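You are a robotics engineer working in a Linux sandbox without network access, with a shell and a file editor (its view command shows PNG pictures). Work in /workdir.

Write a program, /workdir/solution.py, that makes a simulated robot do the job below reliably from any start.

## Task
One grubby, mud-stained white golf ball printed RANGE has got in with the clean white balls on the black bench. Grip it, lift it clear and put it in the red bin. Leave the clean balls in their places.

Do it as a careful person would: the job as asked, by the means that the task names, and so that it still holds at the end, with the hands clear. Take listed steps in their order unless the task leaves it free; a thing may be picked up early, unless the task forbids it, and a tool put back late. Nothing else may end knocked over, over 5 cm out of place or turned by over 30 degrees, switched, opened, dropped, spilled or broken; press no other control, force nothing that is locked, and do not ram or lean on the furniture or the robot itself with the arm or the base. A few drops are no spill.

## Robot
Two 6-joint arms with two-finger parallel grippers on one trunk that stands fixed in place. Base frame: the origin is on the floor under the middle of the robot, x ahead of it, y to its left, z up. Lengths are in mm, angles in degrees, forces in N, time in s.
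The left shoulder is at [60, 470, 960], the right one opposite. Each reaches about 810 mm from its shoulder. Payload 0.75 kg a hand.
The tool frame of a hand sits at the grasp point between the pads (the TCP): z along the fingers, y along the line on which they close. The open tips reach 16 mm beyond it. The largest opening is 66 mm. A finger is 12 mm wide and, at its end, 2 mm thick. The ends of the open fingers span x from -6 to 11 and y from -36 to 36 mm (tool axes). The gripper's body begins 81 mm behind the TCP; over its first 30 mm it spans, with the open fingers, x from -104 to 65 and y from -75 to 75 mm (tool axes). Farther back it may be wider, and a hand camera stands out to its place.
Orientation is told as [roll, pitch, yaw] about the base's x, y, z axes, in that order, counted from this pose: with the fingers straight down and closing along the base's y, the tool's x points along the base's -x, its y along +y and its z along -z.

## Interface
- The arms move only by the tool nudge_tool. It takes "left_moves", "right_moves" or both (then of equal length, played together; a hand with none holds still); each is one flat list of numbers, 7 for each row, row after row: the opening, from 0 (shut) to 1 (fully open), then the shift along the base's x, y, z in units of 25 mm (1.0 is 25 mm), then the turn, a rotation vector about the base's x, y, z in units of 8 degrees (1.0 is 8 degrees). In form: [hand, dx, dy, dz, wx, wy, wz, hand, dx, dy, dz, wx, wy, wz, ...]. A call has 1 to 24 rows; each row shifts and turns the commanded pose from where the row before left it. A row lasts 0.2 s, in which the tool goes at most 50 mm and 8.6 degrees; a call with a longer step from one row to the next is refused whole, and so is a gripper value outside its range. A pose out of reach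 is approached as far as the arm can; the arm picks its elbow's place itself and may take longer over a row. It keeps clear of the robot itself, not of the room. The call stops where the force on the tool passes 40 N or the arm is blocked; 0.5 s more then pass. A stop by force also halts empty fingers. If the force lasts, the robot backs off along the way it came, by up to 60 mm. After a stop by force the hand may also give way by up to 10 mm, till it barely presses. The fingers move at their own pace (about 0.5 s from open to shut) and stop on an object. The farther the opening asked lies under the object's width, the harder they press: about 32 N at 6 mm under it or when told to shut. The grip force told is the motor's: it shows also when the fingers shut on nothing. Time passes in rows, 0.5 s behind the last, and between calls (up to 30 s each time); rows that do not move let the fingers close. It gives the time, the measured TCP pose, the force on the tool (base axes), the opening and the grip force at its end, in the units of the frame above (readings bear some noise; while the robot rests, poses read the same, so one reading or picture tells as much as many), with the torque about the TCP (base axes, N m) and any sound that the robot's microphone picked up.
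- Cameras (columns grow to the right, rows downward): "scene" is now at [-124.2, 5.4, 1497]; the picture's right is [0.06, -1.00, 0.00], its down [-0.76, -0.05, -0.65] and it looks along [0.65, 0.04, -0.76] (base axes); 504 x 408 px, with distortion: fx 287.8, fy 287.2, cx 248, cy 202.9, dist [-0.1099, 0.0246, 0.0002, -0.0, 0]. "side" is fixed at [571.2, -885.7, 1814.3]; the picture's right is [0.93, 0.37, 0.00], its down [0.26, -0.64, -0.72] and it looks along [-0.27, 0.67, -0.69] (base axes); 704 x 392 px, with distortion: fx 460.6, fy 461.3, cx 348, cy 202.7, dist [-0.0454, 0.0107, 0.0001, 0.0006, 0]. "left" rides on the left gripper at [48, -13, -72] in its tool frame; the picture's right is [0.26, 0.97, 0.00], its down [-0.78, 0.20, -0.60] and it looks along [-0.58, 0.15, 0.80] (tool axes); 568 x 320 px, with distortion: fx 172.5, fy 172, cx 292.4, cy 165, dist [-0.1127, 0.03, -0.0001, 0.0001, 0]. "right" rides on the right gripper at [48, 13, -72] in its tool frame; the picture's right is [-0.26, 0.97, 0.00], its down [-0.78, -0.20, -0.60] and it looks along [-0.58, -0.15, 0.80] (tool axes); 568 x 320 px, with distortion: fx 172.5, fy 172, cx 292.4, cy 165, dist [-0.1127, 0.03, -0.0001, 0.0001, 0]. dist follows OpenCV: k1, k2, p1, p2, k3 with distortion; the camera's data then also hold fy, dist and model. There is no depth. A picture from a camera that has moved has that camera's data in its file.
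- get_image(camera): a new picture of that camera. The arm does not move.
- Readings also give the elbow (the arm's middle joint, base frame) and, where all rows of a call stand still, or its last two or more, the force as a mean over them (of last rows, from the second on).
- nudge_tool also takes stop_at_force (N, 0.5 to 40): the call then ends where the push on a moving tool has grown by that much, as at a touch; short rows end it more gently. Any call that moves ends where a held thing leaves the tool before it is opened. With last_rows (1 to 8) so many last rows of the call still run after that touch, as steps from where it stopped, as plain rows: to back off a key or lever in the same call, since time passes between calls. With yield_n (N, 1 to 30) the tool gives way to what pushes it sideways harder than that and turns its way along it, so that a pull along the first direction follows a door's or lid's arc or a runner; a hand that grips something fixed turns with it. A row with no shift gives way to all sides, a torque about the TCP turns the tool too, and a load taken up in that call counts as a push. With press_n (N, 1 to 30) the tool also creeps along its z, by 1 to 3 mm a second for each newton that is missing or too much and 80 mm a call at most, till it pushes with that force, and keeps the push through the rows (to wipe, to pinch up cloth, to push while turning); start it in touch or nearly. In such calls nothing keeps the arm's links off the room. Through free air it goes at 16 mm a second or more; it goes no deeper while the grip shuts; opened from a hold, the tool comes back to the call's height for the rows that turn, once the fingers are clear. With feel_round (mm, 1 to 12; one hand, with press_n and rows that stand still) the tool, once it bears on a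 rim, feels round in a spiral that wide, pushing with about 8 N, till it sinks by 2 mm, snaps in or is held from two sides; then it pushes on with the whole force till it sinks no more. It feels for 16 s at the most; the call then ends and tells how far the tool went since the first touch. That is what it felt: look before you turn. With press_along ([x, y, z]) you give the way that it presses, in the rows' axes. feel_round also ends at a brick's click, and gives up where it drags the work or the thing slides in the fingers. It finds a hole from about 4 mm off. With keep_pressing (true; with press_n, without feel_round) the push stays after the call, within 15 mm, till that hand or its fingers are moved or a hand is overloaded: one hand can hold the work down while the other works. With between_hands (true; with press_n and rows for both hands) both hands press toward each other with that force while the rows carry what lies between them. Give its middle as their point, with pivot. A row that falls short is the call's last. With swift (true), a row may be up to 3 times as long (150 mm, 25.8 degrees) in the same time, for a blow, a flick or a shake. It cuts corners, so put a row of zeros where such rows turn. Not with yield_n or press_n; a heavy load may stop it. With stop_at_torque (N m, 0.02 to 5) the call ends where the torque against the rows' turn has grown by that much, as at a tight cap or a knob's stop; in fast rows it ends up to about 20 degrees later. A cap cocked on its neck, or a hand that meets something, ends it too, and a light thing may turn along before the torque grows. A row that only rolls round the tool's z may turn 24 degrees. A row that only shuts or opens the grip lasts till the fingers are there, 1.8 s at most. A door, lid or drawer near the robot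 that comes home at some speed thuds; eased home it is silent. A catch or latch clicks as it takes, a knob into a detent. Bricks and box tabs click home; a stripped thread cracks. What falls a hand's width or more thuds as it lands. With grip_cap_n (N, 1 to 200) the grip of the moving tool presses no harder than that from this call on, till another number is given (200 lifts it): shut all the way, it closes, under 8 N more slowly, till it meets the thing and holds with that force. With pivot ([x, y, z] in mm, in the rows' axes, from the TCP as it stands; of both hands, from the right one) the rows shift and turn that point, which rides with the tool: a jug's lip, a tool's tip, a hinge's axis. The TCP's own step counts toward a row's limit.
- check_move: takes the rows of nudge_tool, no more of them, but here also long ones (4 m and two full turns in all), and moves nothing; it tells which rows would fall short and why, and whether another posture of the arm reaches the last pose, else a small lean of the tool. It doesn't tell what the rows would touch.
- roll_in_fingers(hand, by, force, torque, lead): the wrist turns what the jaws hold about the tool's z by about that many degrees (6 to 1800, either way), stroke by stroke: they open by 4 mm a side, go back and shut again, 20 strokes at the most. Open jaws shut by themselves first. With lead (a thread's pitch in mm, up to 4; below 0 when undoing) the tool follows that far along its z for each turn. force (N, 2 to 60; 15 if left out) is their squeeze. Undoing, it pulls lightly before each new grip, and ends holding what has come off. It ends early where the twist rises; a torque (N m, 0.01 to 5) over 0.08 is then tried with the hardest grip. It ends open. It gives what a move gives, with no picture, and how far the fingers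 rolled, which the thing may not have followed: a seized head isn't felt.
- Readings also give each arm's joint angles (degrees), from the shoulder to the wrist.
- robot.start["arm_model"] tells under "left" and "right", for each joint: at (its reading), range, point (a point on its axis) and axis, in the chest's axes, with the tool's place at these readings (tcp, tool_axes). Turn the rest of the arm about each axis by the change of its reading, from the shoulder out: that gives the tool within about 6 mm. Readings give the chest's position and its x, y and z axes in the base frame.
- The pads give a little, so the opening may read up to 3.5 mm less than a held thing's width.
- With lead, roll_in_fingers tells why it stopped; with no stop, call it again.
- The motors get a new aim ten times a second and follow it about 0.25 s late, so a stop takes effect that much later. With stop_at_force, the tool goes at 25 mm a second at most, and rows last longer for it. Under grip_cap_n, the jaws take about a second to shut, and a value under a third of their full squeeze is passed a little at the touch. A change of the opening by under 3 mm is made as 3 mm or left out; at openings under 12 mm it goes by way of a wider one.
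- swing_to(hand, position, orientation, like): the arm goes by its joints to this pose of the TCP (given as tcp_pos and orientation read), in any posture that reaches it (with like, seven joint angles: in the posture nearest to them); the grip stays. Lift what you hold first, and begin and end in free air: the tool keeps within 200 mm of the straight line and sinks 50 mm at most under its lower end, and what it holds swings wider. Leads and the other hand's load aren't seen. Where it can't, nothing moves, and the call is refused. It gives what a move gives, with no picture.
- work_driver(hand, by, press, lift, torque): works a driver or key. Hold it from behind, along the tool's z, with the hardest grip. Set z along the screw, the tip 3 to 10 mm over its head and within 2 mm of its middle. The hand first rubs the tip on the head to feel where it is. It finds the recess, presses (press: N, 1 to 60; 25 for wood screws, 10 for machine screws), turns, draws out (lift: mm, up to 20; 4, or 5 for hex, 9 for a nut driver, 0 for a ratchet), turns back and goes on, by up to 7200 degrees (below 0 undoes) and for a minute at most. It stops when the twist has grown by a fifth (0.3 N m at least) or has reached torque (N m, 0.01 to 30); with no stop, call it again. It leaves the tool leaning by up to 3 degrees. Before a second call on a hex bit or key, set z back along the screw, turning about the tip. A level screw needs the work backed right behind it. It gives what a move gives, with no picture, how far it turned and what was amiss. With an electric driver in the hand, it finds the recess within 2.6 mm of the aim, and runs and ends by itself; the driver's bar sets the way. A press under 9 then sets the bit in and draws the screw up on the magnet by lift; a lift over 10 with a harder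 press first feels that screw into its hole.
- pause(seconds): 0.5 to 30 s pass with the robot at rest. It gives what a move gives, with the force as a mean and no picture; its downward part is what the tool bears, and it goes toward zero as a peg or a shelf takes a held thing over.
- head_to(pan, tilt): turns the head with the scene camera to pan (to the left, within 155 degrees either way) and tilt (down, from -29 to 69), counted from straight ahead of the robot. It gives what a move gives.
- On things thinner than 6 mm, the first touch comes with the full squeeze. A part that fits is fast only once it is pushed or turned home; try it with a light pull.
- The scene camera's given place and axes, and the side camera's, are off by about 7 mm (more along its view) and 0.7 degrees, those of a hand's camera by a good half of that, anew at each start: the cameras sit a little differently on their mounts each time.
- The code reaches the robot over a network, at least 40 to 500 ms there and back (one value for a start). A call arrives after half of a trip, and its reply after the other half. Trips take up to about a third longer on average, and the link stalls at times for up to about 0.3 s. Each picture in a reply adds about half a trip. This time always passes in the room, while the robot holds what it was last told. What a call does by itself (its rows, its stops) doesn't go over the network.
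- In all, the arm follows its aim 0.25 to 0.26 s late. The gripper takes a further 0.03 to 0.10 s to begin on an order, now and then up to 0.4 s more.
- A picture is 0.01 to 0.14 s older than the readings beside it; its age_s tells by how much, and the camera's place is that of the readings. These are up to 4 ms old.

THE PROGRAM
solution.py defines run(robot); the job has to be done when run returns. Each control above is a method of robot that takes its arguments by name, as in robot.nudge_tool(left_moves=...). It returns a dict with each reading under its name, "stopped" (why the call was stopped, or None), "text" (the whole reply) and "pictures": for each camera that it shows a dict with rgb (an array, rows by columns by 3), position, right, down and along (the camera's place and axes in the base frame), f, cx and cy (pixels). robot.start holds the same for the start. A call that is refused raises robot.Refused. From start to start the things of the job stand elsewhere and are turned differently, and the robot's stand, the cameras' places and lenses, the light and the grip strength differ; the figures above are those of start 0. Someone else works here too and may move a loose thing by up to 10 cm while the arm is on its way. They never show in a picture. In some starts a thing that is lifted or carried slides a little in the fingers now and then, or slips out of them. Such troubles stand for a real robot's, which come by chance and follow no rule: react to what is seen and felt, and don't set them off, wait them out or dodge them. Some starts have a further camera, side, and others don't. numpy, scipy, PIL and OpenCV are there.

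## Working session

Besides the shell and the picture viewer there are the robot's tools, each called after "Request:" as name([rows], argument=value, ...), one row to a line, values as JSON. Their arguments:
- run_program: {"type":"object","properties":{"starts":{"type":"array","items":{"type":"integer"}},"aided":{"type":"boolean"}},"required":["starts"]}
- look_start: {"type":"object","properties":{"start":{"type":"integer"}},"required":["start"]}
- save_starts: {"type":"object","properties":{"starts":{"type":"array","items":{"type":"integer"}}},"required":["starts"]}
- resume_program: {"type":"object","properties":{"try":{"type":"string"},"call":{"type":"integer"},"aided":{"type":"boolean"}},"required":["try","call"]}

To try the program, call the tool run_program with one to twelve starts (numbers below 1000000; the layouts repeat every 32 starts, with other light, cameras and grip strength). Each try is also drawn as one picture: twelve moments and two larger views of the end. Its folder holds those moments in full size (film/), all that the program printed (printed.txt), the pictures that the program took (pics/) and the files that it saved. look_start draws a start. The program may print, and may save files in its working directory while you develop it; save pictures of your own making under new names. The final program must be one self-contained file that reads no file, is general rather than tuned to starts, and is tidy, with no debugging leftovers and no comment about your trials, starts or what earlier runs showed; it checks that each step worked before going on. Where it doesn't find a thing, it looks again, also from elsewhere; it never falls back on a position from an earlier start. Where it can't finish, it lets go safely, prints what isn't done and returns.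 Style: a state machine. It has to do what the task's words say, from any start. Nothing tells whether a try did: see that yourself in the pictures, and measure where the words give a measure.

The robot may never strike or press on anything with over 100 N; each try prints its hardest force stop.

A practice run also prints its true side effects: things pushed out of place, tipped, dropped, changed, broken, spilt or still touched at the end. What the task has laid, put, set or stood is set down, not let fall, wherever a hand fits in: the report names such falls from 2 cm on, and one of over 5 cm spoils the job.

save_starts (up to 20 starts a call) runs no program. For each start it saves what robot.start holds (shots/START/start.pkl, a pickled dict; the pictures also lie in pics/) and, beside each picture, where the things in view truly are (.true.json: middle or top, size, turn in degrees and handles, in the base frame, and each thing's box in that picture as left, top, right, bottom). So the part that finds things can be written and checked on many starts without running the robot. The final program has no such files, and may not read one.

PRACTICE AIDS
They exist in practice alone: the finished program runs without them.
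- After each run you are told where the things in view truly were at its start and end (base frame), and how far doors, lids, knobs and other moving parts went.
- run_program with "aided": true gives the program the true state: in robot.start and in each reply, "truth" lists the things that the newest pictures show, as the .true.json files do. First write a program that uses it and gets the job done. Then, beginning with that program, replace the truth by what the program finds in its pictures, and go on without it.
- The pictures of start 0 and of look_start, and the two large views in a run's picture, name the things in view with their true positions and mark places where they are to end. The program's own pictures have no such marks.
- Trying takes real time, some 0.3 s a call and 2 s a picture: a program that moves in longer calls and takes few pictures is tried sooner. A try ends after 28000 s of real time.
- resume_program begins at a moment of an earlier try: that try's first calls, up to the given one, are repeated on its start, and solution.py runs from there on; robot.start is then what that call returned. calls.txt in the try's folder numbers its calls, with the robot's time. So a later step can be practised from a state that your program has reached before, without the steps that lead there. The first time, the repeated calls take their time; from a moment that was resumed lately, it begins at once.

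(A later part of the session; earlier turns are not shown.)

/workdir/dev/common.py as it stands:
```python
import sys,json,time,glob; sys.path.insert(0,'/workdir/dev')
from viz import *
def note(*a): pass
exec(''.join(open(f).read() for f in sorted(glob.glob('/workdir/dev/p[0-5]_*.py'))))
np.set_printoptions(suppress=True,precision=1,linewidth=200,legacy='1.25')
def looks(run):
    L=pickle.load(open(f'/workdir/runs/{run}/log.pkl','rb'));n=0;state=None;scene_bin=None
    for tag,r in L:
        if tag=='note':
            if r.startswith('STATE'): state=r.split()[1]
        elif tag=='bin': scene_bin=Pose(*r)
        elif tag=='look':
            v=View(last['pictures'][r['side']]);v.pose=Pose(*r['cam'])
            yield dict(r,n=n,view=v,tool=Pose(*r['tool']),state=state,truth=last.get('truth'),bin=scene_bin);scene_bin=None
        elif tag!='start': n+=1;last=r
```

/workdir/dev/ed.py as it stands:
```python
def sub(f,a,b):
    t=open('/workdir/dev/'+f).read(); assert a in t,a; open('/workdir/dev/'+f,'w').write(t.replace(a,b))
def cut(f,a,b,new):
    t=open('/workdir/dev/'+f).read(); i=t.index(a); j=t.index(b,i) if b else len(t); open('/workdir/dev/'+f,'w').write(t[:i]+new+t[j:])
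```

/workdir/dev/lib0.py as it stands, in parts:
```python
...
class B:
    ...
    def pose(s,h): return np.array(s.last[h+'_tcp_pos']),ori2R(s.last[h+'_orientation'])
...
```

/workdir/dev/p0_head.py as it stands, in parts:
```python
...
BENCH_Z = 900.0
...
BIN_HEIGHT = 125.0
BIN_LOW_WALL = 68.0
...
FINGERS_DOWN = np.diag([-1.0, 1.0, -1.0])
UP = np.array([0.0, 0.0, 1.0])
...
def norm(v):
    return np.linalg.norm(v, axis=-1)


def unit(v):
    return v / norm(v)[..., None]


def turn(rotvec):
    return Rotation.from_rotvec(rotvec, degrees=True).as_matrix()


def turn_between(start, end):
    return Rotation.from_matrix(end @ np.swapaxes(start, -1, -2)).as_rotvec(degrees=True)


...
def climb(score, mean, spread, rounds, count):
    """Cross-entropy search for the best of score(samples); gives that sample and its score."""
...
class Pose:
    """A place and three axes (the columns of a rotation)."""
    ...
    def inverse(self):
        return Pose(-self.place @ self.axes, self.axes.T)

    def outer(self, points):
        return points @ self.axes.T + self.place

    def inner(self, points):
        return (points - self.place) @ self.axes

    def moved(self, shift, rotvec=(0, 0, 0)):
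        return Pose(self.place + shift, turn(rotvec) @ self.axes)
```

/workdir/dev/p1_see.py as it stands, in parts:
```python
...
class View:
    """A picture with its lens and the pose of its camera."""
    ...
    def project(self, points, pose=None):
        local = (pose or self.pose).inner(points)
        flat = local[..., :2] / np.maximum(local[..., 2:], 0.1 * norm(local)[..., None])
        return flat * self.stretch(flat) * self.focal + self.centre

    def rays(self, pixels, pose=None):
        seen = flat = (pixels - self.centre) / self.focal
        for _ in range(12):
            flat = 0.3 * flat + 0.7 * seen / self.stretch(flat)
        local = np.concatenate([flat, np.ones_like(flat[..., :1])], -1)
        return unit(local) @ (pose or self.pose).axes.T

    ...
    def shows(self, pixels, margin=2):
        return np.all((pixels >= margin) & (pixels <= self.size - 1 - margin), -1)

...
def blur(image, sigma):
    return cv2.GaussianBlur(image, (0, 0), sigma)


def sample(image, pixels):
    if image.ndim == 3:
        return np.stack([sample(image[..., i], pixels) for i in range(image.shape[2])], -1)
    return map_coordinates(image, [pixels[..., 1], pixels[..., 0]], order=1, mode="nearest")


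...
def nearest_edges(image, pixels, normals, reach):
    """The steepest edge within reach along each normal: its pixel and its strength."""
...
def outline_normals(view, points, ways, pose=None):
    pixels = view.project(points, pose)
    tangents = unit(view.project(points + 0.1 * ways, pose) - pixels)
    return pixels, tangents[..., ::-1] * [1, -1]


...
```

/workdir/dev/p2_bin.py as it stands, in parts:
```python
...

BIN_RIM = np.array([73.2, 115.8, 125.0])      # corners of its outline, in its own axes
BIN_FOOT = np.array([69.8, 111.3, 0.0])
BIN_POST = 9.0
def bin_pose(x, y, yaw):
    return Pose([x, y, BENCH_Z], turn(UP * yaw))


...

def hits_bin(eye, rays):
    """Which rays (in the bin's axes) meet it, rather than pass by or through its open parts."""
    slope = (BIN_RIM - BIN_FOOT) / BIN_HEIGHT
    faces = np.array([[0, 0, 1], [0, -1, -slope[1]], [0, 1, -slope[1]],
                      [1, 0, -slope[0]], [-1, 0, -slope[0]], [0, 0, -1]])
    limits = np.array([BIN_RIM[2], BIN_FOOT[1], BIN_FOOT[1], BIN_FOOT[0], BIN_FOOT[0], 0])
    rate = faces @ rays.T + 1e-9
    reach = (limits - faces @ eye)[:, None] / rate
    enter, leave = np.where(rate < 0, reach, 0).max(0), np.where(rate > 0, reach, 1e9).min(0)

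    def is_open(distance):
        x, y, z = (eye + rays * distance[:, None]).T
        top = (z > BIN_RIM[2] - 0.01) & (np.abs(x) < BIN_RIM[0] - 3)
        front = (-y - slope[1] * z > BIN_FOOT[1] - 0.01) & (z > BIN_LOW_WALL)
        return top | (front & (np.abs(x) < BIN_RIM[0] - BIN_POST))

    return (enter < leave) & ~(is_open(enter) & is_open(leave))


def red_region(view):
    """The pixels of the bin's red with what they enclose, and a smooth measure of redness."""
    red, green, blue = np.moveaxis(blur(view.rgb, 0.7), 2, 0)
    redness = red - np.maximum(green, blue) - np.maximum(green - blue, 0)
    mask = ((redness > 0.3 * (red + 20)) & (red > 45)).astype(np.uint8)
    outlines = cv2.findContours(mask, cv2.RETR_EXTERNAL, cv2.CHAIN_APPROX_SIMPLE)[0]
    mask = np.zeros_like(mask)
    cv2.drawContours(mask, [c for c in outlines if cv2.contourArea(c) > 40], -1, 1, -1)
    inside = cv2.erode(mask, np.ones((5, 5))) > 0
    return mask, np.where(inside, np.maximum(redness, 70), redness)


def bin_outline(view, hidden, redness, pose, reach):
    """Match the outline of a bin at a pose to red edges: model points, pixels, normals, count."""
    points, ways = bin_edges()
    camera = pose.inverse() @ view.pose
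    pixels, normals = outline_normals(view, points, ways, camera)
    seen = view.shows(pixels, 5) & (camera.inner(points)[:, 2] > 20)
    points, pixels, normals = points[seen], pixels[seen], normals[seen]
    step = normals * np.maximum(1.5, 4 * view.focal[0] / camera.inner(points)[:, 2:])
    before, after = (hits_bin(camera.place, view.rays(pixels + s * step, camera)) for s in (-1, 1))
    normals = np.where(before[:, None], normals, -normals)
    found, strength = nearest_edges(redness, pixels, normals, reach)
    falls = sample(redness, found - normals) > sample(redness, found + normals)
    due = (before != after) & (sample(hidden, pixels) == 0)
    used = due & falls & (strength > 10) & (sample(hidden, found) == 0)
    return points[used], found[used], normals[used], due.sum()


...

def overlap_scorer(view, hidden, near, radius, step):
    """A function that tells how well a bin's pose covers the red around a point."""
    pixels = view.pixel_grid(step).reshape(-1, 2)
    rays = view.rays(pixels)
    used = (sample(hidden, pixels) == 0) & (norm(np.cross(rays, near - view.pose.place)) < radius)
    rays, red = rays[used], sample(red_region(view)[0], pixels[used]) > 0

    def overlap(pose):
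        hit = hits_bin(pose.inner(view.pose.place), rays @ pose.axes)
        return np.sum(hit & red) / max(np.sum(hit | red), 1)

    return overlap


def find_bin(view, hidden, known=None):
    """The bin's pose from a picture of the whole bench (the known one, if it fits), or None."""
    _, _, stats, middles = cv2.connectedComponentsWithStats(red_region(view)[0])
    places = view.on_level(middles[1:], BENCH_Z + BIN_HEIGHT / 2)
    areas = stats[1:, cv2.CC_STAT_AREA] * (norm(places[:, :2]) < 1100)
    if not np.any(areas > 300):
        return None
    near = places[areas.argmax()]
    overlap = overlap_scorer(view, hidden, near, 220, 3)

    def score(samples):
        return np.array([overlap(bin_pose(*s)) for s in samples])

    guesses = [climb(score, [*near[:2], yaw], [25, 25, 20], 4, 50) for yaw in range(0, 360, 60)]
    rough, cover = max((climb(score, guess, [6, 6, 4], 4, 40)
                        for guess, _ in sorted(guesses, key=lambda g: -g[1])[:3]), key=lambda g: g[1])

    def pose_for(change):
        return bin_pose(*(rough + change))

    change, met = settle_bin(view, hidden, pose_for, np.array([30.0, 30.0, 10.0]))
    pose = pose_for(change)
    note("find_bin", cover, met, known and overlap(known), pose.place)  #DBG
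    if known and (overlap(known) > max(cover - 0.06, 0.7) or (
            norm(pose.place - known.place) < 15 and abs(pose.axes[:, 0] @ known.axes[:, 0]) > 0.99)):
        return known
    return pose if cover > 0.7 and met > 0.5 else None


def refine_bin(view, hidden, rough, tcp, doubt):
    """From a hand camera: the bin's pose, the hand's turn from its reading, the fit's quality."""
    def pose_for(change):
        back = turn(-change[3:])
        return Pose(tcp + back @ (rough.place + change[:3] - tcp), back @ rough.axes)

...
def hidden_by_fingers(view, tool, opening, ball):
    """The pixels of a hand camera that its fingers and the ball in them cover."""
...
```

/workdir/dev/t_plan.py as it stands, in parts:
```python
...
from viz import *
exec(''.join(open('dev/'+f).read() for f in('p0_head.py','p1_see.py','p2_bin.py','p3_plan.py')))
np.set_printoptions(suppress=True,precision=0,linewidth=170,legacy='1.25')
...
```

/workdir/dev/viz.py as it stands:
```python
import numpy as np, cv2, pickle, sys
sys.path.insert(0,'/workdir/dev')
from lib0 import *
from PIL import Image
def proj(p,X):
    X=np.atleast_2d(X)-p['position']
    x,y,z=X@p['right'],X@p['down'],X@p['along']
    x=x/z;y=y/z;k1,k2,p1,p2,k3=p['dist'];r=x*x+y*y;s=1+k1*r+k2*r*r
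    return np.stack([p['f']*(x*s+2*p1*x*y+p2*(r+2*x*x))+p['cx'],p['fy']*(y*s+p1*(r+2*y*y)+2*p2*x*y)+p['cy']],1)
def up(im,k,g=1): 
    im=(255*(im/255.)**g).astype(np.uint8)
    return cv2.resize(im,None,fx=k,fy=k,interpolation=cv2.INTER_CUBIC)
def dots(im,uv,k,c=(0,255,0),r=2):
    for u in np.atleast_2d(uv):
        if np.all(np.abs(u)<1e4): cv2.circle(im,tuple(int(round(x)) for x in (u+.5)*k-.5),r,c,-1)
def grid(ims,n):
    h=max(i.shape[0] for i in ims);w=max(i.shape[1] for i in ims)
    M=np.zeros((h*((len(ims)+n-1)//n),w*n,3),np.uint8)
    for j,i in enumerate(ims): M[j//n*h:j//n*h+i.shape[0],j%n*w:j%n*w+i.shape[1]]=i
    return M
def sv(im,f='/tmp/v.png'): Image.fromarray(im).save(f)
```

View /tmp/v.png

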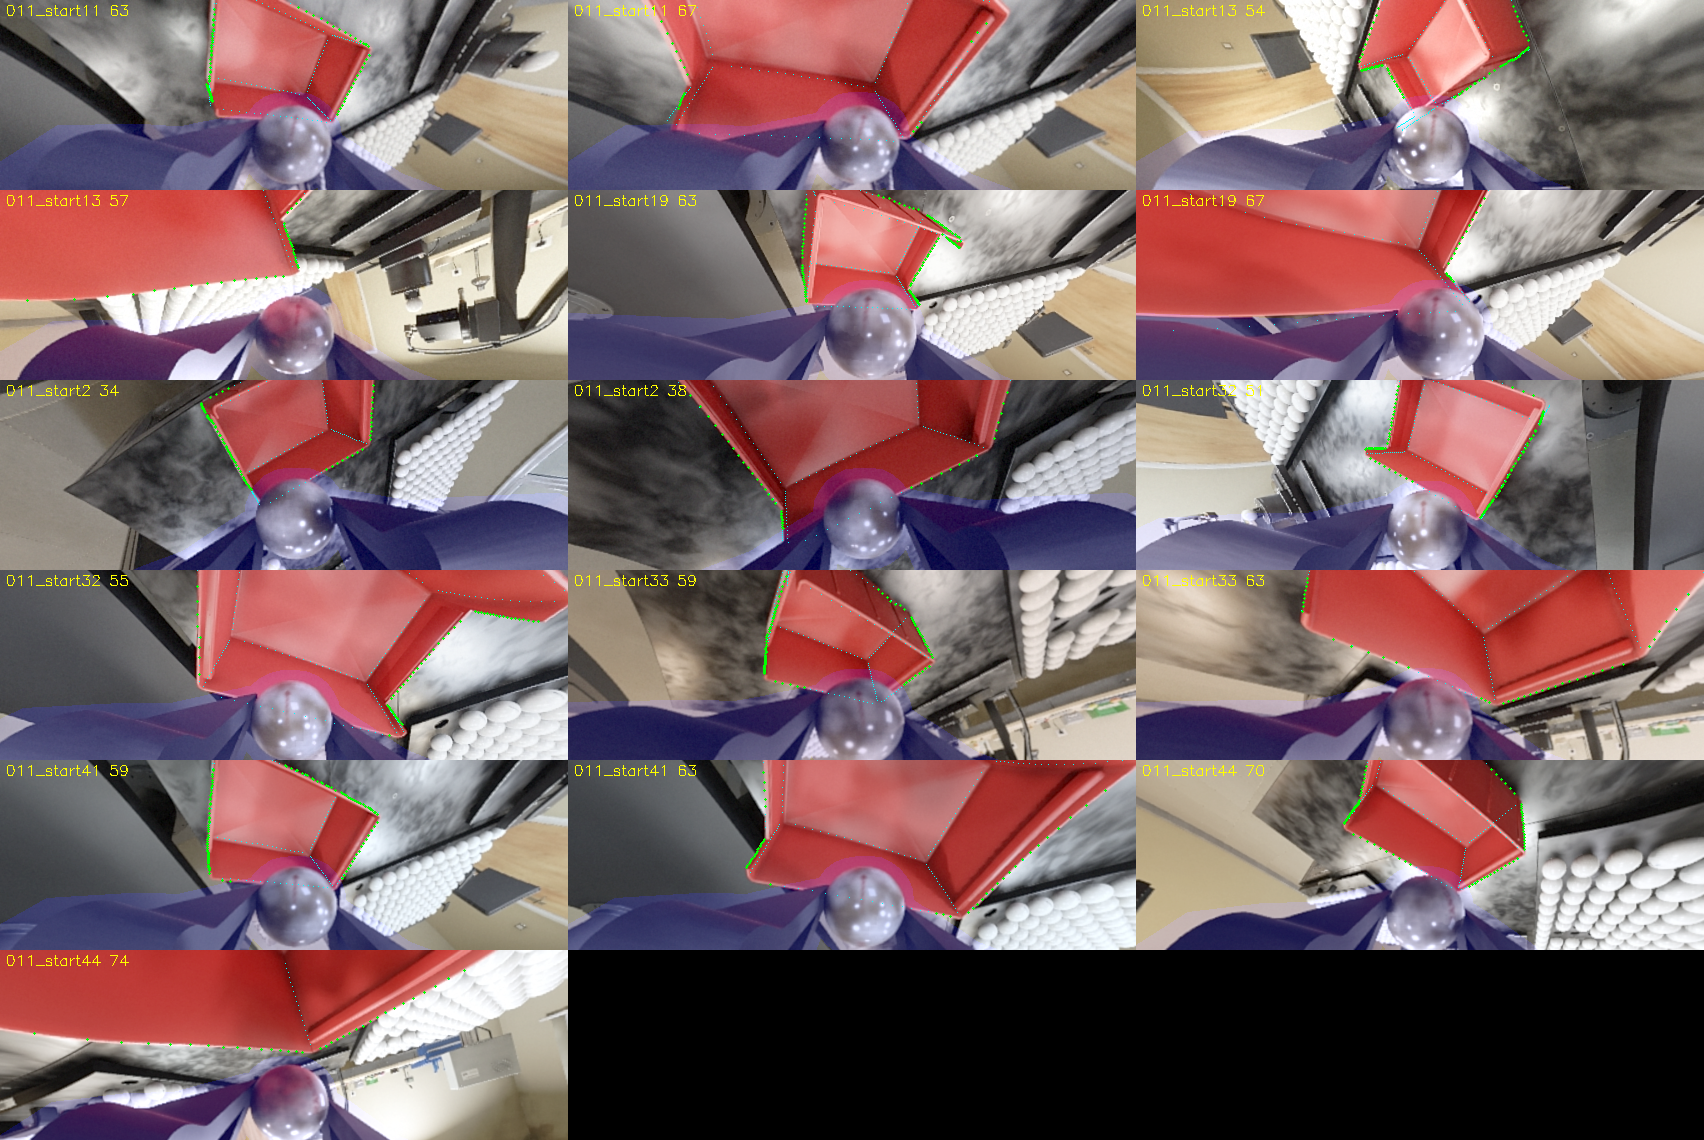

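```bash
cd /workdir && cat > dev/mk_ds.py <<'E'
exec(open('dev/common.py').read())
import os,re
D=[]
for d in sorted(glob.glob('runs/0*')):
    run=os.path.basename(d)
    if int(run[:3])<8 or not os.path.exists(d+'/log.pkl'): continue
    L=pickle.load(open(d+'/log.pkl','rb'));n=0;state=None;sb=None;notes=[]
    for i,(tag,r) in enumerate(L):
        if tag=='note':
            if r.startswith('STATE'): state=r.split()[1];k=0
            if r.startswith('own merit'): sb=np.array(re.search(r'\[(.*?)\]',r).group(1).split(),float)
        elif tag=='look':
            if state=='carry' and L[i+1][0]=='note' and L[i+1][1].startswith('refine_bin') and last.get('truth') and len(last['truth'])>1:
                p=last['pictures'][r['side']];T=Pose(*r['tool']);mount=T.inverse()@Pose(*r['cam'])
                raw=Rotation.from_euler('xyz',rd[r['side']+'_orientation'],degrees=True).as_matrix()@FINGERS_DOWN
                bt=last['truth'][1]
                if 'bin' not in bt['name']: continue
                D.append(dict(run=run,n=n,k=k,pic=p,side=r['side'],raw=(T.place,raw),mount=(mount.place,mount.axes),seat=r['seat'],width=r['width'],ball=np.array(last['truth'][0]['centre']),bin=(*bt['centre'][:2],bt['yaw']),scene=sb,axes=T.axes));k+=1
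        elif tag not in('start','bin'):
            n+=1;last=r
            if 'left_orientation' in r: rd=r
pickle.dump(D,open('/tmp/ds.pkl','wb'));print(len(D));print(last['truth'][1] if 'truth' in last else '')
E
python3 dev/mk_ds.py; cat > /tmp/t.py <<'E'
exec(open('dev/common.py').read())
D=pickle.load(open('/tmp/ds.pkl','rb'))
g=lambda r,n:[d for d in D if d['run']==r and d['n']==n][0]['pic']['rgb']
sv(grid([up(g('011_start32',55)[:170,150:],3),up(g('011_start11',67)[:170,50:468],3),np.hstack([up(g('011_start13',54)[:120,200:410],3),up(g('009_start11',55)[:120,180:388],3)])],1))
E
python3 /tmp/t.py
```

```text
79
{'name': 'reject bin', 'centre': [472.0, 61.0, 962.0], 'size': [150.0, 235.0, 125.0], 'yaw': -59.0, 'tilt': 0, 'foot_top_z': [900.0, 1025.0], 'handles': [[374.0, 2.0, 965.0]]}
```

View /tmp/v.png

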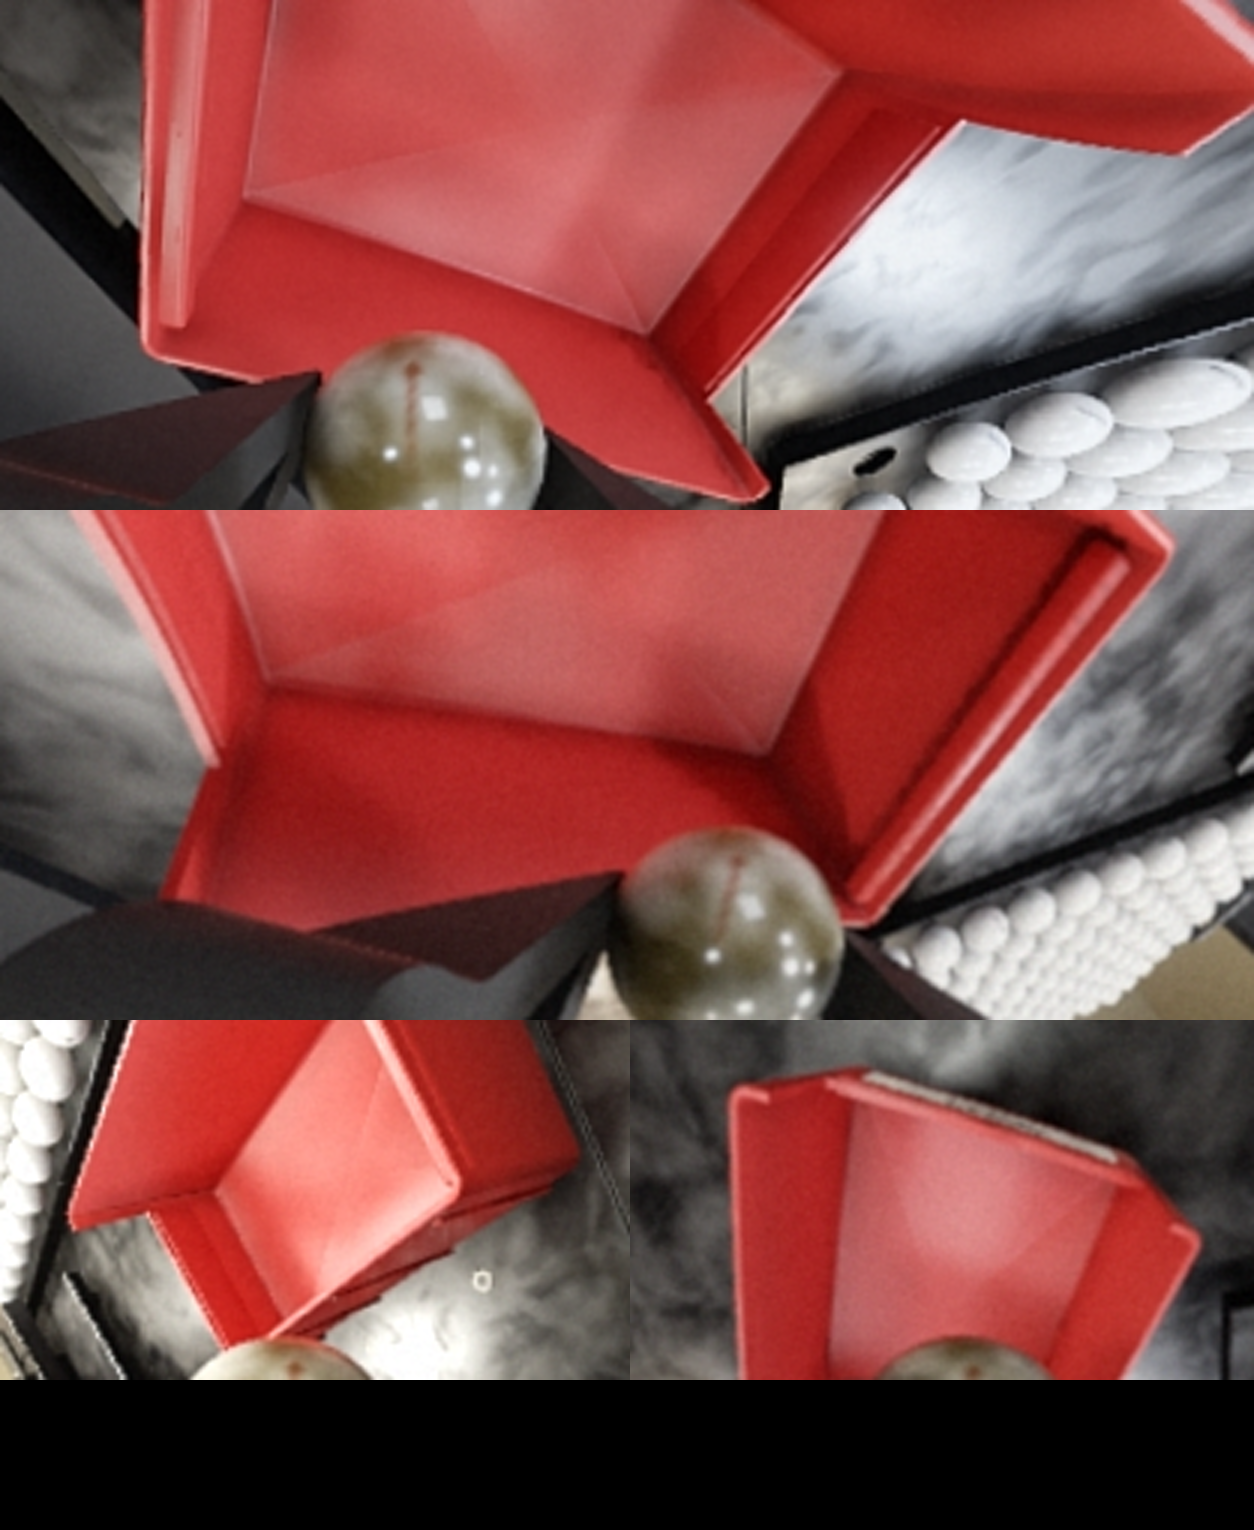

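```bash
cd /workdir && cat > dev/f_shape.py <<'E'
exec(open('dev/common.py').read())
D=pickle.load(open('/tmp/ds.pkl','rb'))
low = BIN_FOOT + (BIN_RIM - BIN_FOOT) * BIN_LOW_WALL / BIN_HEIGHT - [BIN_POST, 0, 0]
front, mirror = np.array([1, -1, 1]), np.array([-1, 1, 1]);FL=np.array([67.5,109,4])
names=['sidefoot','siderim','backcorner','frontcorner','post','floorside','backfoot','frontfoot','backrim','lowtop','floorback','floorfront']
sides=[(BIN_FOOT, BIN_FOOT * front), (BIN_RIM, BIN_RIM * front), (BIN_FOOT, BIN_RIM),(BIN_FOOT * front, BIN_RIM * front), (low * front, (BIN_RIM - [BIN_POST, 0, 0]) * front),(FL,FL*front)]
E=[(i,a,b,np.ones(3)) for i,(a,b) in enumerate(sides)]+[(i,a*mirror,b*mirror,mirror) for i,(a,b) in enumerate(sides)]+[(6+i,a,a*mirror,np.ones(3)) for i,a in enumerate((BIN_FOOT,BIN_FOOT*front,BIN_RIM,low*front,FL,FL*front))]
sh=np.linspace(.08,.92,18)[:,None]
P0=np.concatenate([a+(b-a)*sh for i,a,b,m in E]);W=np.concatenate([unit(b-a)+0*sh for i,a,b,m in E]);ID=np.repeat([e[0] for e in E],18);M=np.repeat([e[3] for e in E],18,0);LEN=np.repeat([norm(b-a) for i,a,b,m in E],18)
isfloor=np.isin(ID,(5,10,11))
def sees_floor(eye,p):
    top=p+(eye-p)*((125-p[:,2])/(eye[2]-p[:,2]))[:,None]
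    ok=(np.abs(top[:,0])<66)&(top[:,1]<100)&(top[:,1]>-108)
    fr=p+(eye-p)*((-108-p[:,1])/(eye[1]-p[:,1]))[:,None]
    return ok|((eye[1]<-108)&(fr[:,2]>76)&(fr[:,2]<125)&(np.abs(fr[:,0])<56)&(p[:,1]>-100))
for d in D:
    v=d['v']=View(d['pic']);d['B']=bin_pose(*d['bin']);d['m']=Pose(*d['mount'])
    T=Pose(*d['raw']);v.pose=T@d['m'];d['hid']=hidden_by_fingers(v,T,d['width'],d['seat']);d['red']=red_region(v)[1];d['pale']=blur(v.rgb[...,1:].mean(2),1.0)
def cam(d,c):
    ax=turn(c[:3])@d['raw'][1];return d['B'].inverse()@Pose(d['ball']+c[3:]-ax@d['seat'],ax)@d['m']
def match(d,c,P,reach):
    v=d['v'];C=cam(d,c);px,nr=outline_normals(v,P,W,C)
    step=nr*np.maximum(1.5,4*v.focal[0]/np.maximum(C.inner(P)[:,2:],20))
    ok=v.shows(px,5)&(C.inner(P)[:,2]>20);px=np.where(ok[:,None],px,50);ok&=(sample(d['hid'],px)==0)
    b,a=(hits_bin(C.place,v.rays(px+s*step,C)) for s in(-1,1))
    inward=np.sum((v.project(P*[.98,.98,1],C)-px)*nr,1)<0
    nr=np.where(np.where(isfloor,inward,b)[:,None],nr,-nr)
    f1,s1=nearest_edges(d['red'],px,nr,reach);f2,s2=nearest_edges(d['pale'],px,nr,reach)
    u1=(b!=a)&(s1>10)&(sample(d['red'],f1-nr)>sample(d['red'],f1+nr));u2=sees_floor(C.place,P)&(s2>3)&(sample(d['pale'],f2-nr)>sample(d['pale'],f2+nr))
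    f=np.where(isfloor[:,None],f2,f1)
    return ok&np.where(isfloor,u2,u1)&(sample(d['hid'],f)==0),f,nr,ok&np.where(isfloor,sees_floor(C.place,P),b!=a),s2
for d in D:
    v=d['v'];v.pose=d['B']@cam(d,np.zeros(6));ov=overlap_scorer(v,d['hid'],d['B'].outer(UP*60),230,6)
    pf=lambda w:Pose(d['ball']+turn(-w)@(d['B'].place-d['ball']),turn(-w)@d['B'].axes)
    d['c']=np.r_[climb(lambda S:np.array([ov(pf(s)) for s in S]),np.zeros(3),[3,3,3],6,50)[0],0,0,0]
off=np.zeros((12,3))
for it,reach in enumerate((6,5,4,4,3,3,3,3,3,3)):
    P=P0+off[ID]*M;H=np.eye(36)/25;g=-off.ravel()/25;R=[]
    for d in D:
        u,f,nr,due,s2=match(d,d['c'],P,reach);v=d['v']
        res=lambda c,P=P:np.sum((v.project(P[u],cam(d,c))-f[u])*nr[u],1)
        d['c']=c=least_squares(lambda c:np.r_[res(c),np.tile(c[3:]/1.0,16)/2],d['c'],loss='cauchy',f_scale=.8).x
        r=res(c);w=1/(1+(r/.8)**2)/4
        Jc=np.stack([(res(c+e*.01)-r)/.01 for e in np.eye(6)],1);Jo=np.zeros((len(r),36))
        for k in range(3): Jo[np.arange(len(r)),ID[u]*3+k]=(res(c,P+np.eye(3)[k]*M*.01)-r)/.01
        A=Jc.T@(Jc*w[:,None])+np.diag([0.01]*3+[1]*3);Bm=Jc.T@(Jo*w[:,None])
        H+=Jo.T@(Jo*w[:,None])-Bm.T@np.linalg.solve(A,Bm);g-=Jo.T@(w*r)
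        d['fit']=(u,f,r,due);R.append((ID[u],r,ID[due],s2[u&isfloor]))
    off+=np.linalg.solve(H,g).reshape(12,3)
sd=np.sqrt(np.diag(np.linalg.inv(H))).reshape(12,3)
for i,n in enumerate(names):
    r=np.concatenate([x[1][x[0]==i] for x in R]);pm=[np.median(x[1][x[0]==i]) for x in R if (x[0]==i).sum()>4]
    print('%-12s'%n,'mid',(P0+off[ID]*M)[ID==i][:18].mean(0),'off',off[i],'sd',sd[i],'due',sum((x[2]==i).sum() for x in R),'n',len(r),'mad %.2f'%np.median(np.abs(r)),'perpic %.2f'%np.std(pm))
print('pos err',np.std([d['c'][3:] for d in D],0),'floor strength',np.percentile(np.concatenate([x[3] for x in R]),[5,25,50,75]))
pickle.dump([d['c'] for d in D],open('/tmp/tw.pkl','wb'))
last=None
for d in D:
    if d['run']!=last: print('\n',d['run'],d['side'][0],end=' ')
    last=d['run'];print(d['c'][:3],(d['raw'][0]+turn(d['c'][:3])@d['raw'][1]@d['seat']-d['ball']).round(),end=' |')
E
python3 dev/f_shape.py
```

```text
sidefoot     mid [72.5 -0.1  3.1] off [ 2.7 -0.1  3.1] sd [0.8 5.  3. ] due 224 n 221 mad 0.37 perpic 0.74
siderim      mid [ 75.6   0.  122.7] off [ 2.4  0.  -2.3] sd [0.3 5.  0.5] due 616 n 610 mad 0.25 perpic 0.50
backcorner   mid [ 72.6 113.4  62.5] off [ 1.1 -0.1  0. ] sd [0.5 0.5 5. ] due 565 n 549 mad 0.25 perpic 0.43
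frontcorner  mid [  72.2 -114.4   62.4] off [ 0.7 -0.9 -0.1] sd [0.4 0.5 5. ] due 634 n 551 mad 0.31 perpic 0.80
post         mid [  62.9 -117.    96.5] off [-0.5 -2.2 -0. ] sd [0.2 0.4 5. ] due 1198 n 1175 mad 0.25 perpic 0.42
floorside    mid [67.6  0.   4.5] off [0.1 0.  0.5] sd [0.5 5.  1.5] due 749 n 744 mad 0.24 perpic 0.18
backfoot     mid [ -0.  112.6  -1.3] off [-0.   1.3 -1.3] sd [5.  0.8 2.7] due 237 n 235 mad 0.25 perpic 0.24
frontfoot    mid [   0.  -114.2    1.1] off [ 0.  -2.9  1.1] sd [5.  0.8 3. ] due 233 n 141 mad 0.73 perpic 0.68
backrim      mid [ -0.1 117.3 124.2] off [-0.1  1.5 -0.8] sd [5.  0.5 0.6] due 573 n 562 mad 0.25 perpic 0.47
lowtop       mid [   0.1 -117.4   65.7] off [ 0.1 -3.6 -2.3] sd [5.  0.4 0.6] due 623 n 616 mad 0.25 perpic 0.48
floorback    mid [ -0.  109.8   6.4] off [-0.   0.8  2.4] sd [5.  0.8 1.2] due 355 n 355 mad 0.23 perpic 0.23
floorfront   mid [  -0.  -109.8    6.7] off [-0.  -0.8  2.7] sd [5.  0.6 1.2] due 367 n 366 mad 0.25 perpic 0.41
pos err [0.2 0.2 0.2] floor strength [ 8.7 17.1 22.9 29.2]

 008_start0 l [ 3.2 -5.8 -1.8] [-1.  6. -2.] |[ 2.7 -5.5 -0.9] [ 1.  9. -3.] |
 008_start1 l [ 3.7 -2.5 -1.1] [-2.  0. -0.] |[ 3.3 -3.4 -1.9] [ 1.  2. -3.] |
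 008_start12 r [-1.4  1.1  0.6] [-0.  8. -3.] |[-1.2  1.6 -0.1] [-3.  6.  3.] |
 008_start13 l [ 2.3  0.8 -1.4] [-1. -4.  0.] |[ 2.2  0.7 -1.4] [-1. -3.  1.] |[ 2.6  0.7 -1.6] [-2. -4.  0.] |[ 2.7  0.5 -1.6] [-1. -3.  1.] |[ 2.3  0.7 -1.2] [-1. -3.  0.] |[ 2.5  0.7 -1.6] [-2. -4.  1.] |[ 2.7  0.7 -1.5] [-2. -3.  0.] |[ 2.2  0.9 -1.3] [-2. -3.  0.] |[ 2.4  0.7 -1.5] [-2. -4.  1.] |[ 2.3  0.9 -1.3] [-2. -3.  0.] |
 008_start5 r [ 1.9 -0.4 -0.2] [ 1. -3. -2.] |[ 1.8 -0.5 -0.2] [ 3.  0. -6.] |
 008_start8 l [-0.3 -2.2 -2.3] [ 3.  3. -1.] |[ 0.8 -4.4 -0.8] [2. 4. 5.] |
 009_start10 l [ 2.3 -4.8 -4.3] [0. 4. 0.] |[ 2.4 -5.3 -4.2] [1. 6. 1.] |
 009_start11 l [-2.5 -0.6  2.7] [ 2.  3. -2.] |[-2.5 -0.1  2.3] [ 3.  3. -5.] |
 009_start13 l [ 2.2  0.9 -1.3] [-1. -5.  0.] |[ 4.4 -0.3 -1.5] [-2. -0.  7.] |
 009_start45 l [ 2.5  0.7 -1.7] [-2. -4.  1.] |[ 4.4 -0.4 -1.3] [-2.  2.  7.] |
 009_start6 l [ 0.9 -1.1 -1.3] [-0.  0.  0.] |[ 1.6 -2.4 -1.2] [-0.  1.  2.] |
 009_start7 l [ 2.2  0.5 -1.9] [-1. -3.  3.] |[ 3.1 -0.3 -2.8] [-1. -2.  7.] |
 009_start77 l [ 2.3  0.7 -1.3] [-2. -4.  2.] |[ 4.3 -0.2 -0.9] [-4.  0.  6.] |
 009_start9 l [-0.1  0.4  1.3] [-1. -2.  1.] |[-0.5  0.1  1. ] [-1. -1.  1.] |
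 010_start14 l [ 1.6 -2.6  2.2] [-0.  2. -1.] |[ 1.9 -0.9  0.9] [2. 4. 3.] |
 010_start15 l [ 4.2 -1.9 -1.9] [-3. -2.  2.] |[ 4.2 -2.4 -2.1] [-3. -0.  5.] |
 010_start16 r [-0.7  1.6  2.4] [-0.  5.  1.] |[-1.1  1.2  1.9] [-2.  5.  3.] |
 010_start17 l [ 0.2  1.6 -3.3] [ 1. -1.  1.] |[-0.3  1.4 -3.3] [-0. -3.  0.] |
 010_start18 l [ 2.7 -0.3  0.4] [-1. -4.  2.] |[ 3.3 -0.5 -1.3] [-1. -1.  7.] |
 010_start19 l [-2.7  0.7 -2.1] [ 4. -1. -0.] |[-1.6  0.9 -1.1] [ 0. -2. -0.] |
 010_start2 r [ 0.3 -0.6 -0.4] [-0.  3. -1.] |[-0.8 -0.8  0.2] [-2.  1.  1.] |
 010_start3 l [ 1.8 -0.5 -5.3] [-1. -4.  0.] |[ 3.9 -2.7 -4.9] [-2. -2.  4.] |
 010_start32 l [ 2.5 -6.3 -1.5] [-1.  6.  0.] |[ 3.1 -5.8 -1.1] [-1.  8.  4.] |
 010_start33 l [ 3.8 -2.8 -1.2] [-1. -1.  1.] |[ 3.8 -2.7 -1.1] [-0. -1.  0.] |[ 3.4 -4.  -2.2] [ 3.  4. -3.] |[ 3.4 -1.1 -1.5] [-1. -1. -2.] |[ 2.8 -4.  -1.2] [ 2.  3. -2.] |
 010_start4 l [-1.5  1.3  1. ] [ 3.  1. -1.] |[-2.1  0.6  0.8] [ 3.  0. -0.] |
 010_start44 l [-1.4 -0.5 -5.7] [ 2.  1. -2.] |[ 3.5  2.3 -2.8] [ 2. -2.  3.] |
 011_start11 l [-2.5 -0.3  2.1] [ 3.  5. -6.] |[-2.2 -0.1  2.4] [ 2.  3. -6.] |
 011_start13 l [ 3.2  0.1 -1.3] [-1. -0.  6.] |[ 3.9 -0.3 -1.8] [-3.  2.  7.] |
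 011_start19 l [-1.5  0.3 -2.9] [ 2. -1. -1.] |[-1.7  1.1 -1.3] [-0. -4.  0.] |
 011_start2 r [-0.3 -0.6  0.1] [-0.  2. -1.] |[-0.6 -0.8  0.3] [ 0.  1. -0.] |
 011_start32 l [ 3.2 -5.7 -0.6] [ 0.  7. -3.] |[ 2.5 -5.5 -1.2] [-2.  6.  4.] |
 011_start33 l [ 4.3 -3.3 -1.6] [-1.  0.  1.] |[ 3.7 -3.7 -1.9] [2. 4. 1.] |
 011_start41 l [-0.6  0.8  0.6] [-0. -3. -0.] |[-0.4  0.8  1. ] [-1. -4. -0.] |
 011_start44 l [-0.3 -2.1 -4.7] [ 3.  1. -2.] |[ 2.9  1.4 -3.1] [ 1. -2.  3.] |
```

```bash
cd /workdir && python3 - <<'E'
exec(open('dev/ed.py').read())
cut('p2_bin.py','BIN_RIM = np.array','def hits_bin','''BIN_RIM = np.array([75.0, 117.2, 123.8])        # its corners, in its own axes
BIN_FOOT = np.array([71.0, 112.0, 0.0])
BIN_FLOOR_CORNER = np.array([67.4, 110.3, 5.5])
BIN_NOTCH = np.array([63.0, -117.2, 65.8])      # where the low wall meets a corner post


def bin_pose(x, y, yaw):
    return Pose([x, y, BENCH_Z], turn(UP * yaw))


def along_edges(edges):
    """Points along the edges of the bin's one half and their mirror images, and how each runs."""
    rows = [np.r_[point, unit(b - a)] for a, b in edges
            for point in np.linspace(a, b, int(norm(b - a) / 9) + 2)[1:-1]]
    return np.hsplit(np.vstack([rows, np.multiply(rows, [-1, 1, 1] * 2)]), 2)


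FRONT, MIDDLE = np.array([1, -1, 1]), np.array([0, 1, 1])
OUTER_EDGES = along_edges([
    (BIN_FOOT, BIN_FOOT * FRONT), (BIN_FOOT, BIN_FOOT * MIDDLE), (BIN_FOOT, BIN_RIM - [1, 1, 0]),
    (BIN_RIM, BIN_RIM * FRONT), (BIN_RIM, BIN_RIM * MIDDLE),
    (BIN_FOOT * FRONT, (BIN_RIM - [1, 1, 0]) * FRONT),
    (BIN_NOTCH, BIN_NOTCH * MIDDLE), (BIN_NOTCH, np.r_[BIN_NOTCH[:2], BIN_RIM[2]])])
FLOOR_EDGES = along_edges([
    (BIN_FLOOR_CORNER, BIN_FLOOR_CORNER * FRONT), (BIN_FLOOR_CORNER, BIN_FLOOR_CORNER * MIDDLE),
    (BIN_FLOOR_CORNER * FRONT, BIN_FLOOR_CORNER * FRONT * MIDDLE)])


''')
cut('p2_bin.py','def hits_bin','def red_region','''def cast_at_bin(eye, rays):
    """Which rays (in the bin's axes) meet it, and which enter it through its open top or front."""
    slope = (BIN_RIM - BIN_FOOT) / BIN_RIM[2]
    faces = np.array([[0, 0, 1], [0, -1, -slope[1]], [0, 1, -slope[1]],
                      [1, 0, -slope[0]], [-1, 0, -slope[0]], [0, 0, -1]])
    limits = np.array([BIN_RIM[2], BIN_FOOT[1], BIN_FOOT[1], BIN_FOOT[0], BIN_FOOT[0], 0])
    rate = faces @ rays.T + 1e-9
    reach = (limits - faces @ eye)[:, None] / rate
    enter, leave = np.where(rate < 0, reach, 0).max(0), np.where(rate > 0, reach, 1e9).min(0)

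    def is_open(distance):
        x, y, z = (eye + rays * distance[:, None]).T
        top = (z > BIN_RIM[2] - 0.01) & (np.abs(x) < BIN_RIM[0] - 3)
        front = (-y - slope[1] * z > BIN_FOOT[1] - 0.01) & (z > BIN_NOTCH[2])
        return top | (front & (np.abs(x) < BIN_NOTCH[0]))

    enters = (enter < leave) & is_open(enter)
    return (enter < leave) & ~(enters & is_open(leave)), enters


''')
cut('p2_bin.py','def bin_outline','def overlap_scorer','''def match_edges(view, hidden, image, pose, edges, reach):
    """Pair edges of a bin at a pose with the picture's: model points, pixels, normals, success."""
    camera = pose.inverse() @ view.pose
    pixels, normals = outline_normals(view, *edges, camera)
    seen = view.shows(pixels, 5) & (camera.inner(edges[0])[:, 2] > 20) & (sample(hidden, pixels) == 0)
    points, pixels, normals = edges[0][seen], pixels[seen], normals[seen]
    step = normals * np.maximum(1.5, 4 * view.focal[0] / camera.inner(points)[:, 2:])
    if edges is FLOOR_EDGES:
        before, after = (cast_at_bin(camera.place, view.rays(pixels + s * step, camera))[1] for s in (-4, 4))
        due = before & after
        outward = np.sum((pixels - view.project(points * [0.98, 0.98, 1], camera)) * normals, 1) > 0
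    else:
        before, after = (cast_at_bin(camera.place, view.rays(pixels + s * step, camera))[0] for s in (-1, 1))
        due, outward = before != after, before
    normals = np.where(outward[:, None], normals, -normals)
    found, strength = nearest_edges(image, pixels, normals, reach)
    falls = sample(image, found - normals) > sample(image, found + normals)
    paired = falls & (strength > 10) & (sample(hidden, found) == 0)
    return points[due], found[due], normals[due], paired[due]


def settle_bin(view, hidden, pose_for, spread, start):
    """Fit pose_for(change) to the bin's edges: the change and the share of the edges met."""
    # The bin is redder than what lies around it, and its floor is paler than its walls.
    layers = (red_region(view)[1], OUTER_EDGES), (blur(view.rgb[..., 1:].sum(2), 1.0), FLOOR_EDGES)
    change = start
    for reach in (7, 5, 3, 2.5):
        matches = [match_edges(view, hidden, image, pose_for(change), edges, reach)
                   for image, edges in layers]
        points, found, normals, paired = (np.concatenate(part) for part in zip(*matches))

        def misses(c):
            return np.sum((view.project(pose_for(c).outer(points)) - found) * normals, 1)[paired]

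        change = least_squares(lambda c: np.r_[misses(c), np.tile(c / spread, 64) / PW], change,
                               loss=LOSS, x_scale=spread).x
    return change, np.sum(np.abs(misses(change)) < 1.5) / max(len(paired), 10)


PW = 6
LOSS = "soft_l1"


''')
sub('p2_bin.py','hit = hits_bin(pose.inner(view.pose.place), rays @ pose.axes)','hit = cast_at_bin(pose.inner(view.pose.place), rays @ pose.axes)[0]')
sub('p2_bin.py','np.array([30.0, 30.0, 10.0]))','np.array([30.0, 30.0, 10.0]), np.zeros(3))')
E
cat > dev/e_ds.py <<'E'
exec(open('dev/common.py').read())
from multiprocessing import Pool
D=pickle.load(open('/tmp/ds.pkl','rb'));TW=pickle.load(open('/tmp/tw.pkl','rb'))
for a in sys.argv[1:]: exec(a)
def one(i):
    global note
    d=D[i];rng=np.random.default_rng(i);N=[]
    def note(*a): N.append(a)
    v=View(d['pic']);T=Pose(*d['raw']);v.pose=T@Pose(*d['mount']);hid=hidden_by_fingers(v,T,d['width'],d['seat']);B=bin_pose(*d['bin'])
    g=B.moved(np.r_[rng.normal(0,[14,10]),0],UP*rng.normal(0,1.2))
    t=time.time();pose,err,q=refine_bin(v,hid,g,T.place,1);t=time.time()-t;qf=refine_bin(v,hid,g.moved(0,180*UP),T.place,1)[2]
    T=T.moved(0,err);e=pose.inner(T.outer(d['seat']))-B.inner(d['ball'])
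    ea=turn_between(B.axes.T@turn(TW[i][:3])@d['raw'][1],pose.axes.T@T.axes) if i<len(TW) else np.zeros(3)
    return e,ea,q,qf,N[0][1],N[0][2],t
with Pool() as p: R=p.map(one,range(len(D)))
for d,(e,ea,q,qf,ov,met,t) in zip(D,R):
    if norm(e)>5 or q<.8 or qf>q-.2: print(d['run'],d['n'],d['k'],e,ea,'q %.2f flip %.2f ov %.2f met %.2f'%(q,qf,ov,met))
for k in(0,1): print(k,np.percentile([norm(r[0]) for d,r in zip(D,R) if d['k']==k],[50,75,90,100]),np.percentile([norm(r[1]) for d,r in zip(D,R) if d['k']==k],[50,75,90,100]))
print(np.mean([r[-1] for r in R]))
E
nproc; export OMP_NUM_THREADS=1; time python3 dev/e_ds.py
```

```text
2
008_start1 77 0 [-0.7  2.5 -1.3] [-0.2 -0.4 -0.7] q 0.78 flip 0.42 ov 0.85 met 0.92
008_start1 81 1 [-2.5  1.6  1. ] [-0.4 -0.7  0. ] q 0.77 flip 0.23 ov 0.98 met 0.79
008_start12 38 0 [-5.8  3.4 -4.1] [-0.3  1.  -1.6] q 0.92 flip 0.18 ov 0.92 met 1.00
008_start13 55 0 [-5.2  9.5 -4.7] [-1.   0.4  1.4] q 0.92 flip 0.49 ov 0.95 met 0.97
008_start13 71 0 [ 2.5 -7.3 -1.2] [ 0.7  0.9 -0.5] q 0.98 flip 0.85 ov 0.98 met 1.00
008_start13 87 0 [ 4.5  1.  -4.1] [-0.4  1.4 -0.1] q 0.91 flip 0.67 ov 0.94 met 0.96
008_start13 95 0 [-5.7  0.2 -0.9] [-0.2 -0.4  0.6] q 0.95 flip 0.84 ov 0.95 met 1.00
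008_start13 111 0 [10.2  3.2 -5.1] [-1.3  2.1 -0.8] q 0.83 flip 0.65 ov 0.93 met 0.89
008_start13 119 0 [ 0.4 18.2 -0.6] [-1.   0.3  1.4] q 0.96 flip 0.83 ov 0.96 met 1.00
008_start13 127 0 [ 8.4 -9.1  0. ] [ 1.   1.3 -1.3] q 0.93 flip 0.37 ov 0.97 met 0.96
008_start8 51 0 [ 4.1 -2.1  0.3] [ 0.2  0.7 -0. ] q 0.84 flip 0.73 ov 0.94 met 0.90
009_start10 54 0 [ 0.9 -0.2  0.2] [-0.3  0.1  0.3] q 0.87 flip 0.88 ov 0.96 met 0.91
009_start11 55 0 [0.7 0.9 0.3] [-0.2  0.2 -0.4] q 0.92 flip 0.87 ov 0.97 met 0.96
009_start11 58 1 [ 3.4 -7.6 -0.3] [1.7 0.8 1.7] q 0.89 flip 0.25 ov 0.99 met 0.90
009_start13 62 0 [ 0.6  6.1 -4.6] [-0.8  0.7  0.5] q 0.94 flip 0.22 ov 0.98 met 0.95
009_start45 50 0 [ 13.7 -14.7   2.3] [ 1.5  1.2 -2.5] q 0.94 flip 0.36 ov 0.96 met 0.98
009_start7 57 0 [1.  1.2 1.1] [-0.2  0.3 -0.1] q 0.91 flip 0.74 ov 0.94 met 0.97
009_start7 60 1 [ 1.9 -3.1  2.4] [ 1.2  0.4 -0.5] q 1.00 flip 0.87 ov 1.00 met 1.00
010_start16 36 0 [-1.9 -0.1 -0.8] [-0.2 -0.5 -0.2] q 0.78 flip 0.65 ov 0.90 met 0.86
010_start2 36 0 [-0.5  4.9 -0.4] [-1.3 -0.2 -0.6] q 0.85 flip 0.75 ov 0.92 met 0.93
010_start33 58 0 [-6.1 12.4 -0.2] [-1.7 -1.2 -2.4] q 0.74 flip 0.47 ov 0.84 met 0.88
010_start33 61 0 [-8.5 11.2 -3.5] [-1.1 -1.9 -2.5] q 0.76 flip 0.54 ov 0.84 met 0.90
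010_start33 95 0 [-5.5  7.7 -2.2] [ 0.6 -1.5 -0.4] q 0.48 flip 0.65 ov 0.92 met 0.52
011_start11 67 1 [ 5.9 -8.6 -1. ] [1.8 1.2 1.7] q 0.94 flip 0.32 ov 0.98 met 0.96
011_start13 54 0 [-4.7 -5.3  5.6] [ 1.3 -0.8  0.3] q 0.89 flip 0.71 ov 0.92 met 0.98
011_start19 67 1 [-2.2  5.  -0. ] [-1.2 -0.7  0.9] q 0.93 flip 0.00 ov 0.99 met 0.93
011_start2 34 0 [-7.3  7.1 -1.8] [-0.7 -1.2 -1.5] q 0.85 flip 0.75 ov 0.98 met 0.87
011_start32 51 0 [ 3.1 -4.1  1.7] [ 0.8  0.5 -0. ] q 0.88 flip 0.80 ov 0.98 met 0.90
0 [ 4.5  7.8 12.2 20.2] [1.  1.5 2.  3.3]
1 [ 3.2  4.1  4.7 10.4] [0.7 1.3 1.7 2.8]
0.147974838184405
real	0m13.338s
user	0m23.757s
sys	0m0.639s
```

```bash
cd /workdir && export OMP_NUM_THREADS=1; sed -i 's/loss=LOSS, x_scale=spread/loss=LOSS, f_scale=FS, x_scale=spread/; s/^PW = 6/PW = 6\nFS = 1\nFD = 4/; s/for s in (-4, 4))/for s in (-FD, FD))/' dev/p2_bin.py; for a in "PW=12" "PW=12;FS=.5" "PW=20;FS=.5" "PW=12;FS=.7;LOSS='cauchy'" "PW=20;FS=.7;LOSS='cauchy'" "PW=20;FS=.7;LOSS='cauchy';FD=2"; do echo $a; python3 dev/e_ds.py "$a" | tail -3|head -2; done
```

```text
PW=12
0 [ 5.1  9.  11.8 18. ] [1.1 1.7 2.2 3. ]
1 [ 2.2  3.8  5.2 11.4] [0.7 1.1 1.8 3.1]
PW=12;FS=.5
0 [ 4.6  7.3  9.3 17.5] [1.1 1.5 1.9 2.6]
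1 [ 2.2  4.   5.5 11. ] [0.7 1.2 1.7 3. ]
PW=20;FS=.5
0 [ 4.8  7.9 11.9 16.5] [1.1 1.7 2.1 2.7]
1 [ 2.3  4.5  7.1 11.3] [0.7 1.4 2.1 3.1]
PW=12;FS=.7;LOSS='cauchy'
0 [ 3.7  6.4 12.  17.1] [0.9 1.3 2.  3.2]
1 [ 2.5  3.5  5.5 10.4] [0.7 1.1 1.8 2.8]
PW=20;FS=.7;LOSS='cauchy'
0 [ 4.5  7.8 13.5 34.9] [1.  1.6 2.  6.5]
1 [ 2.2  4.3  7.2 14.3] [0.6 1.3 2.6 3.4]
PW=20;FS=.7;LOSS='cauchy';FD=2
0 [ 4.4  7.8 13.5 34.9] [1.  1.6 2.  6.5]
1 [ 2.2  4.3  7.2 14.3] [0.6 1.3 2.6 3.4]
```

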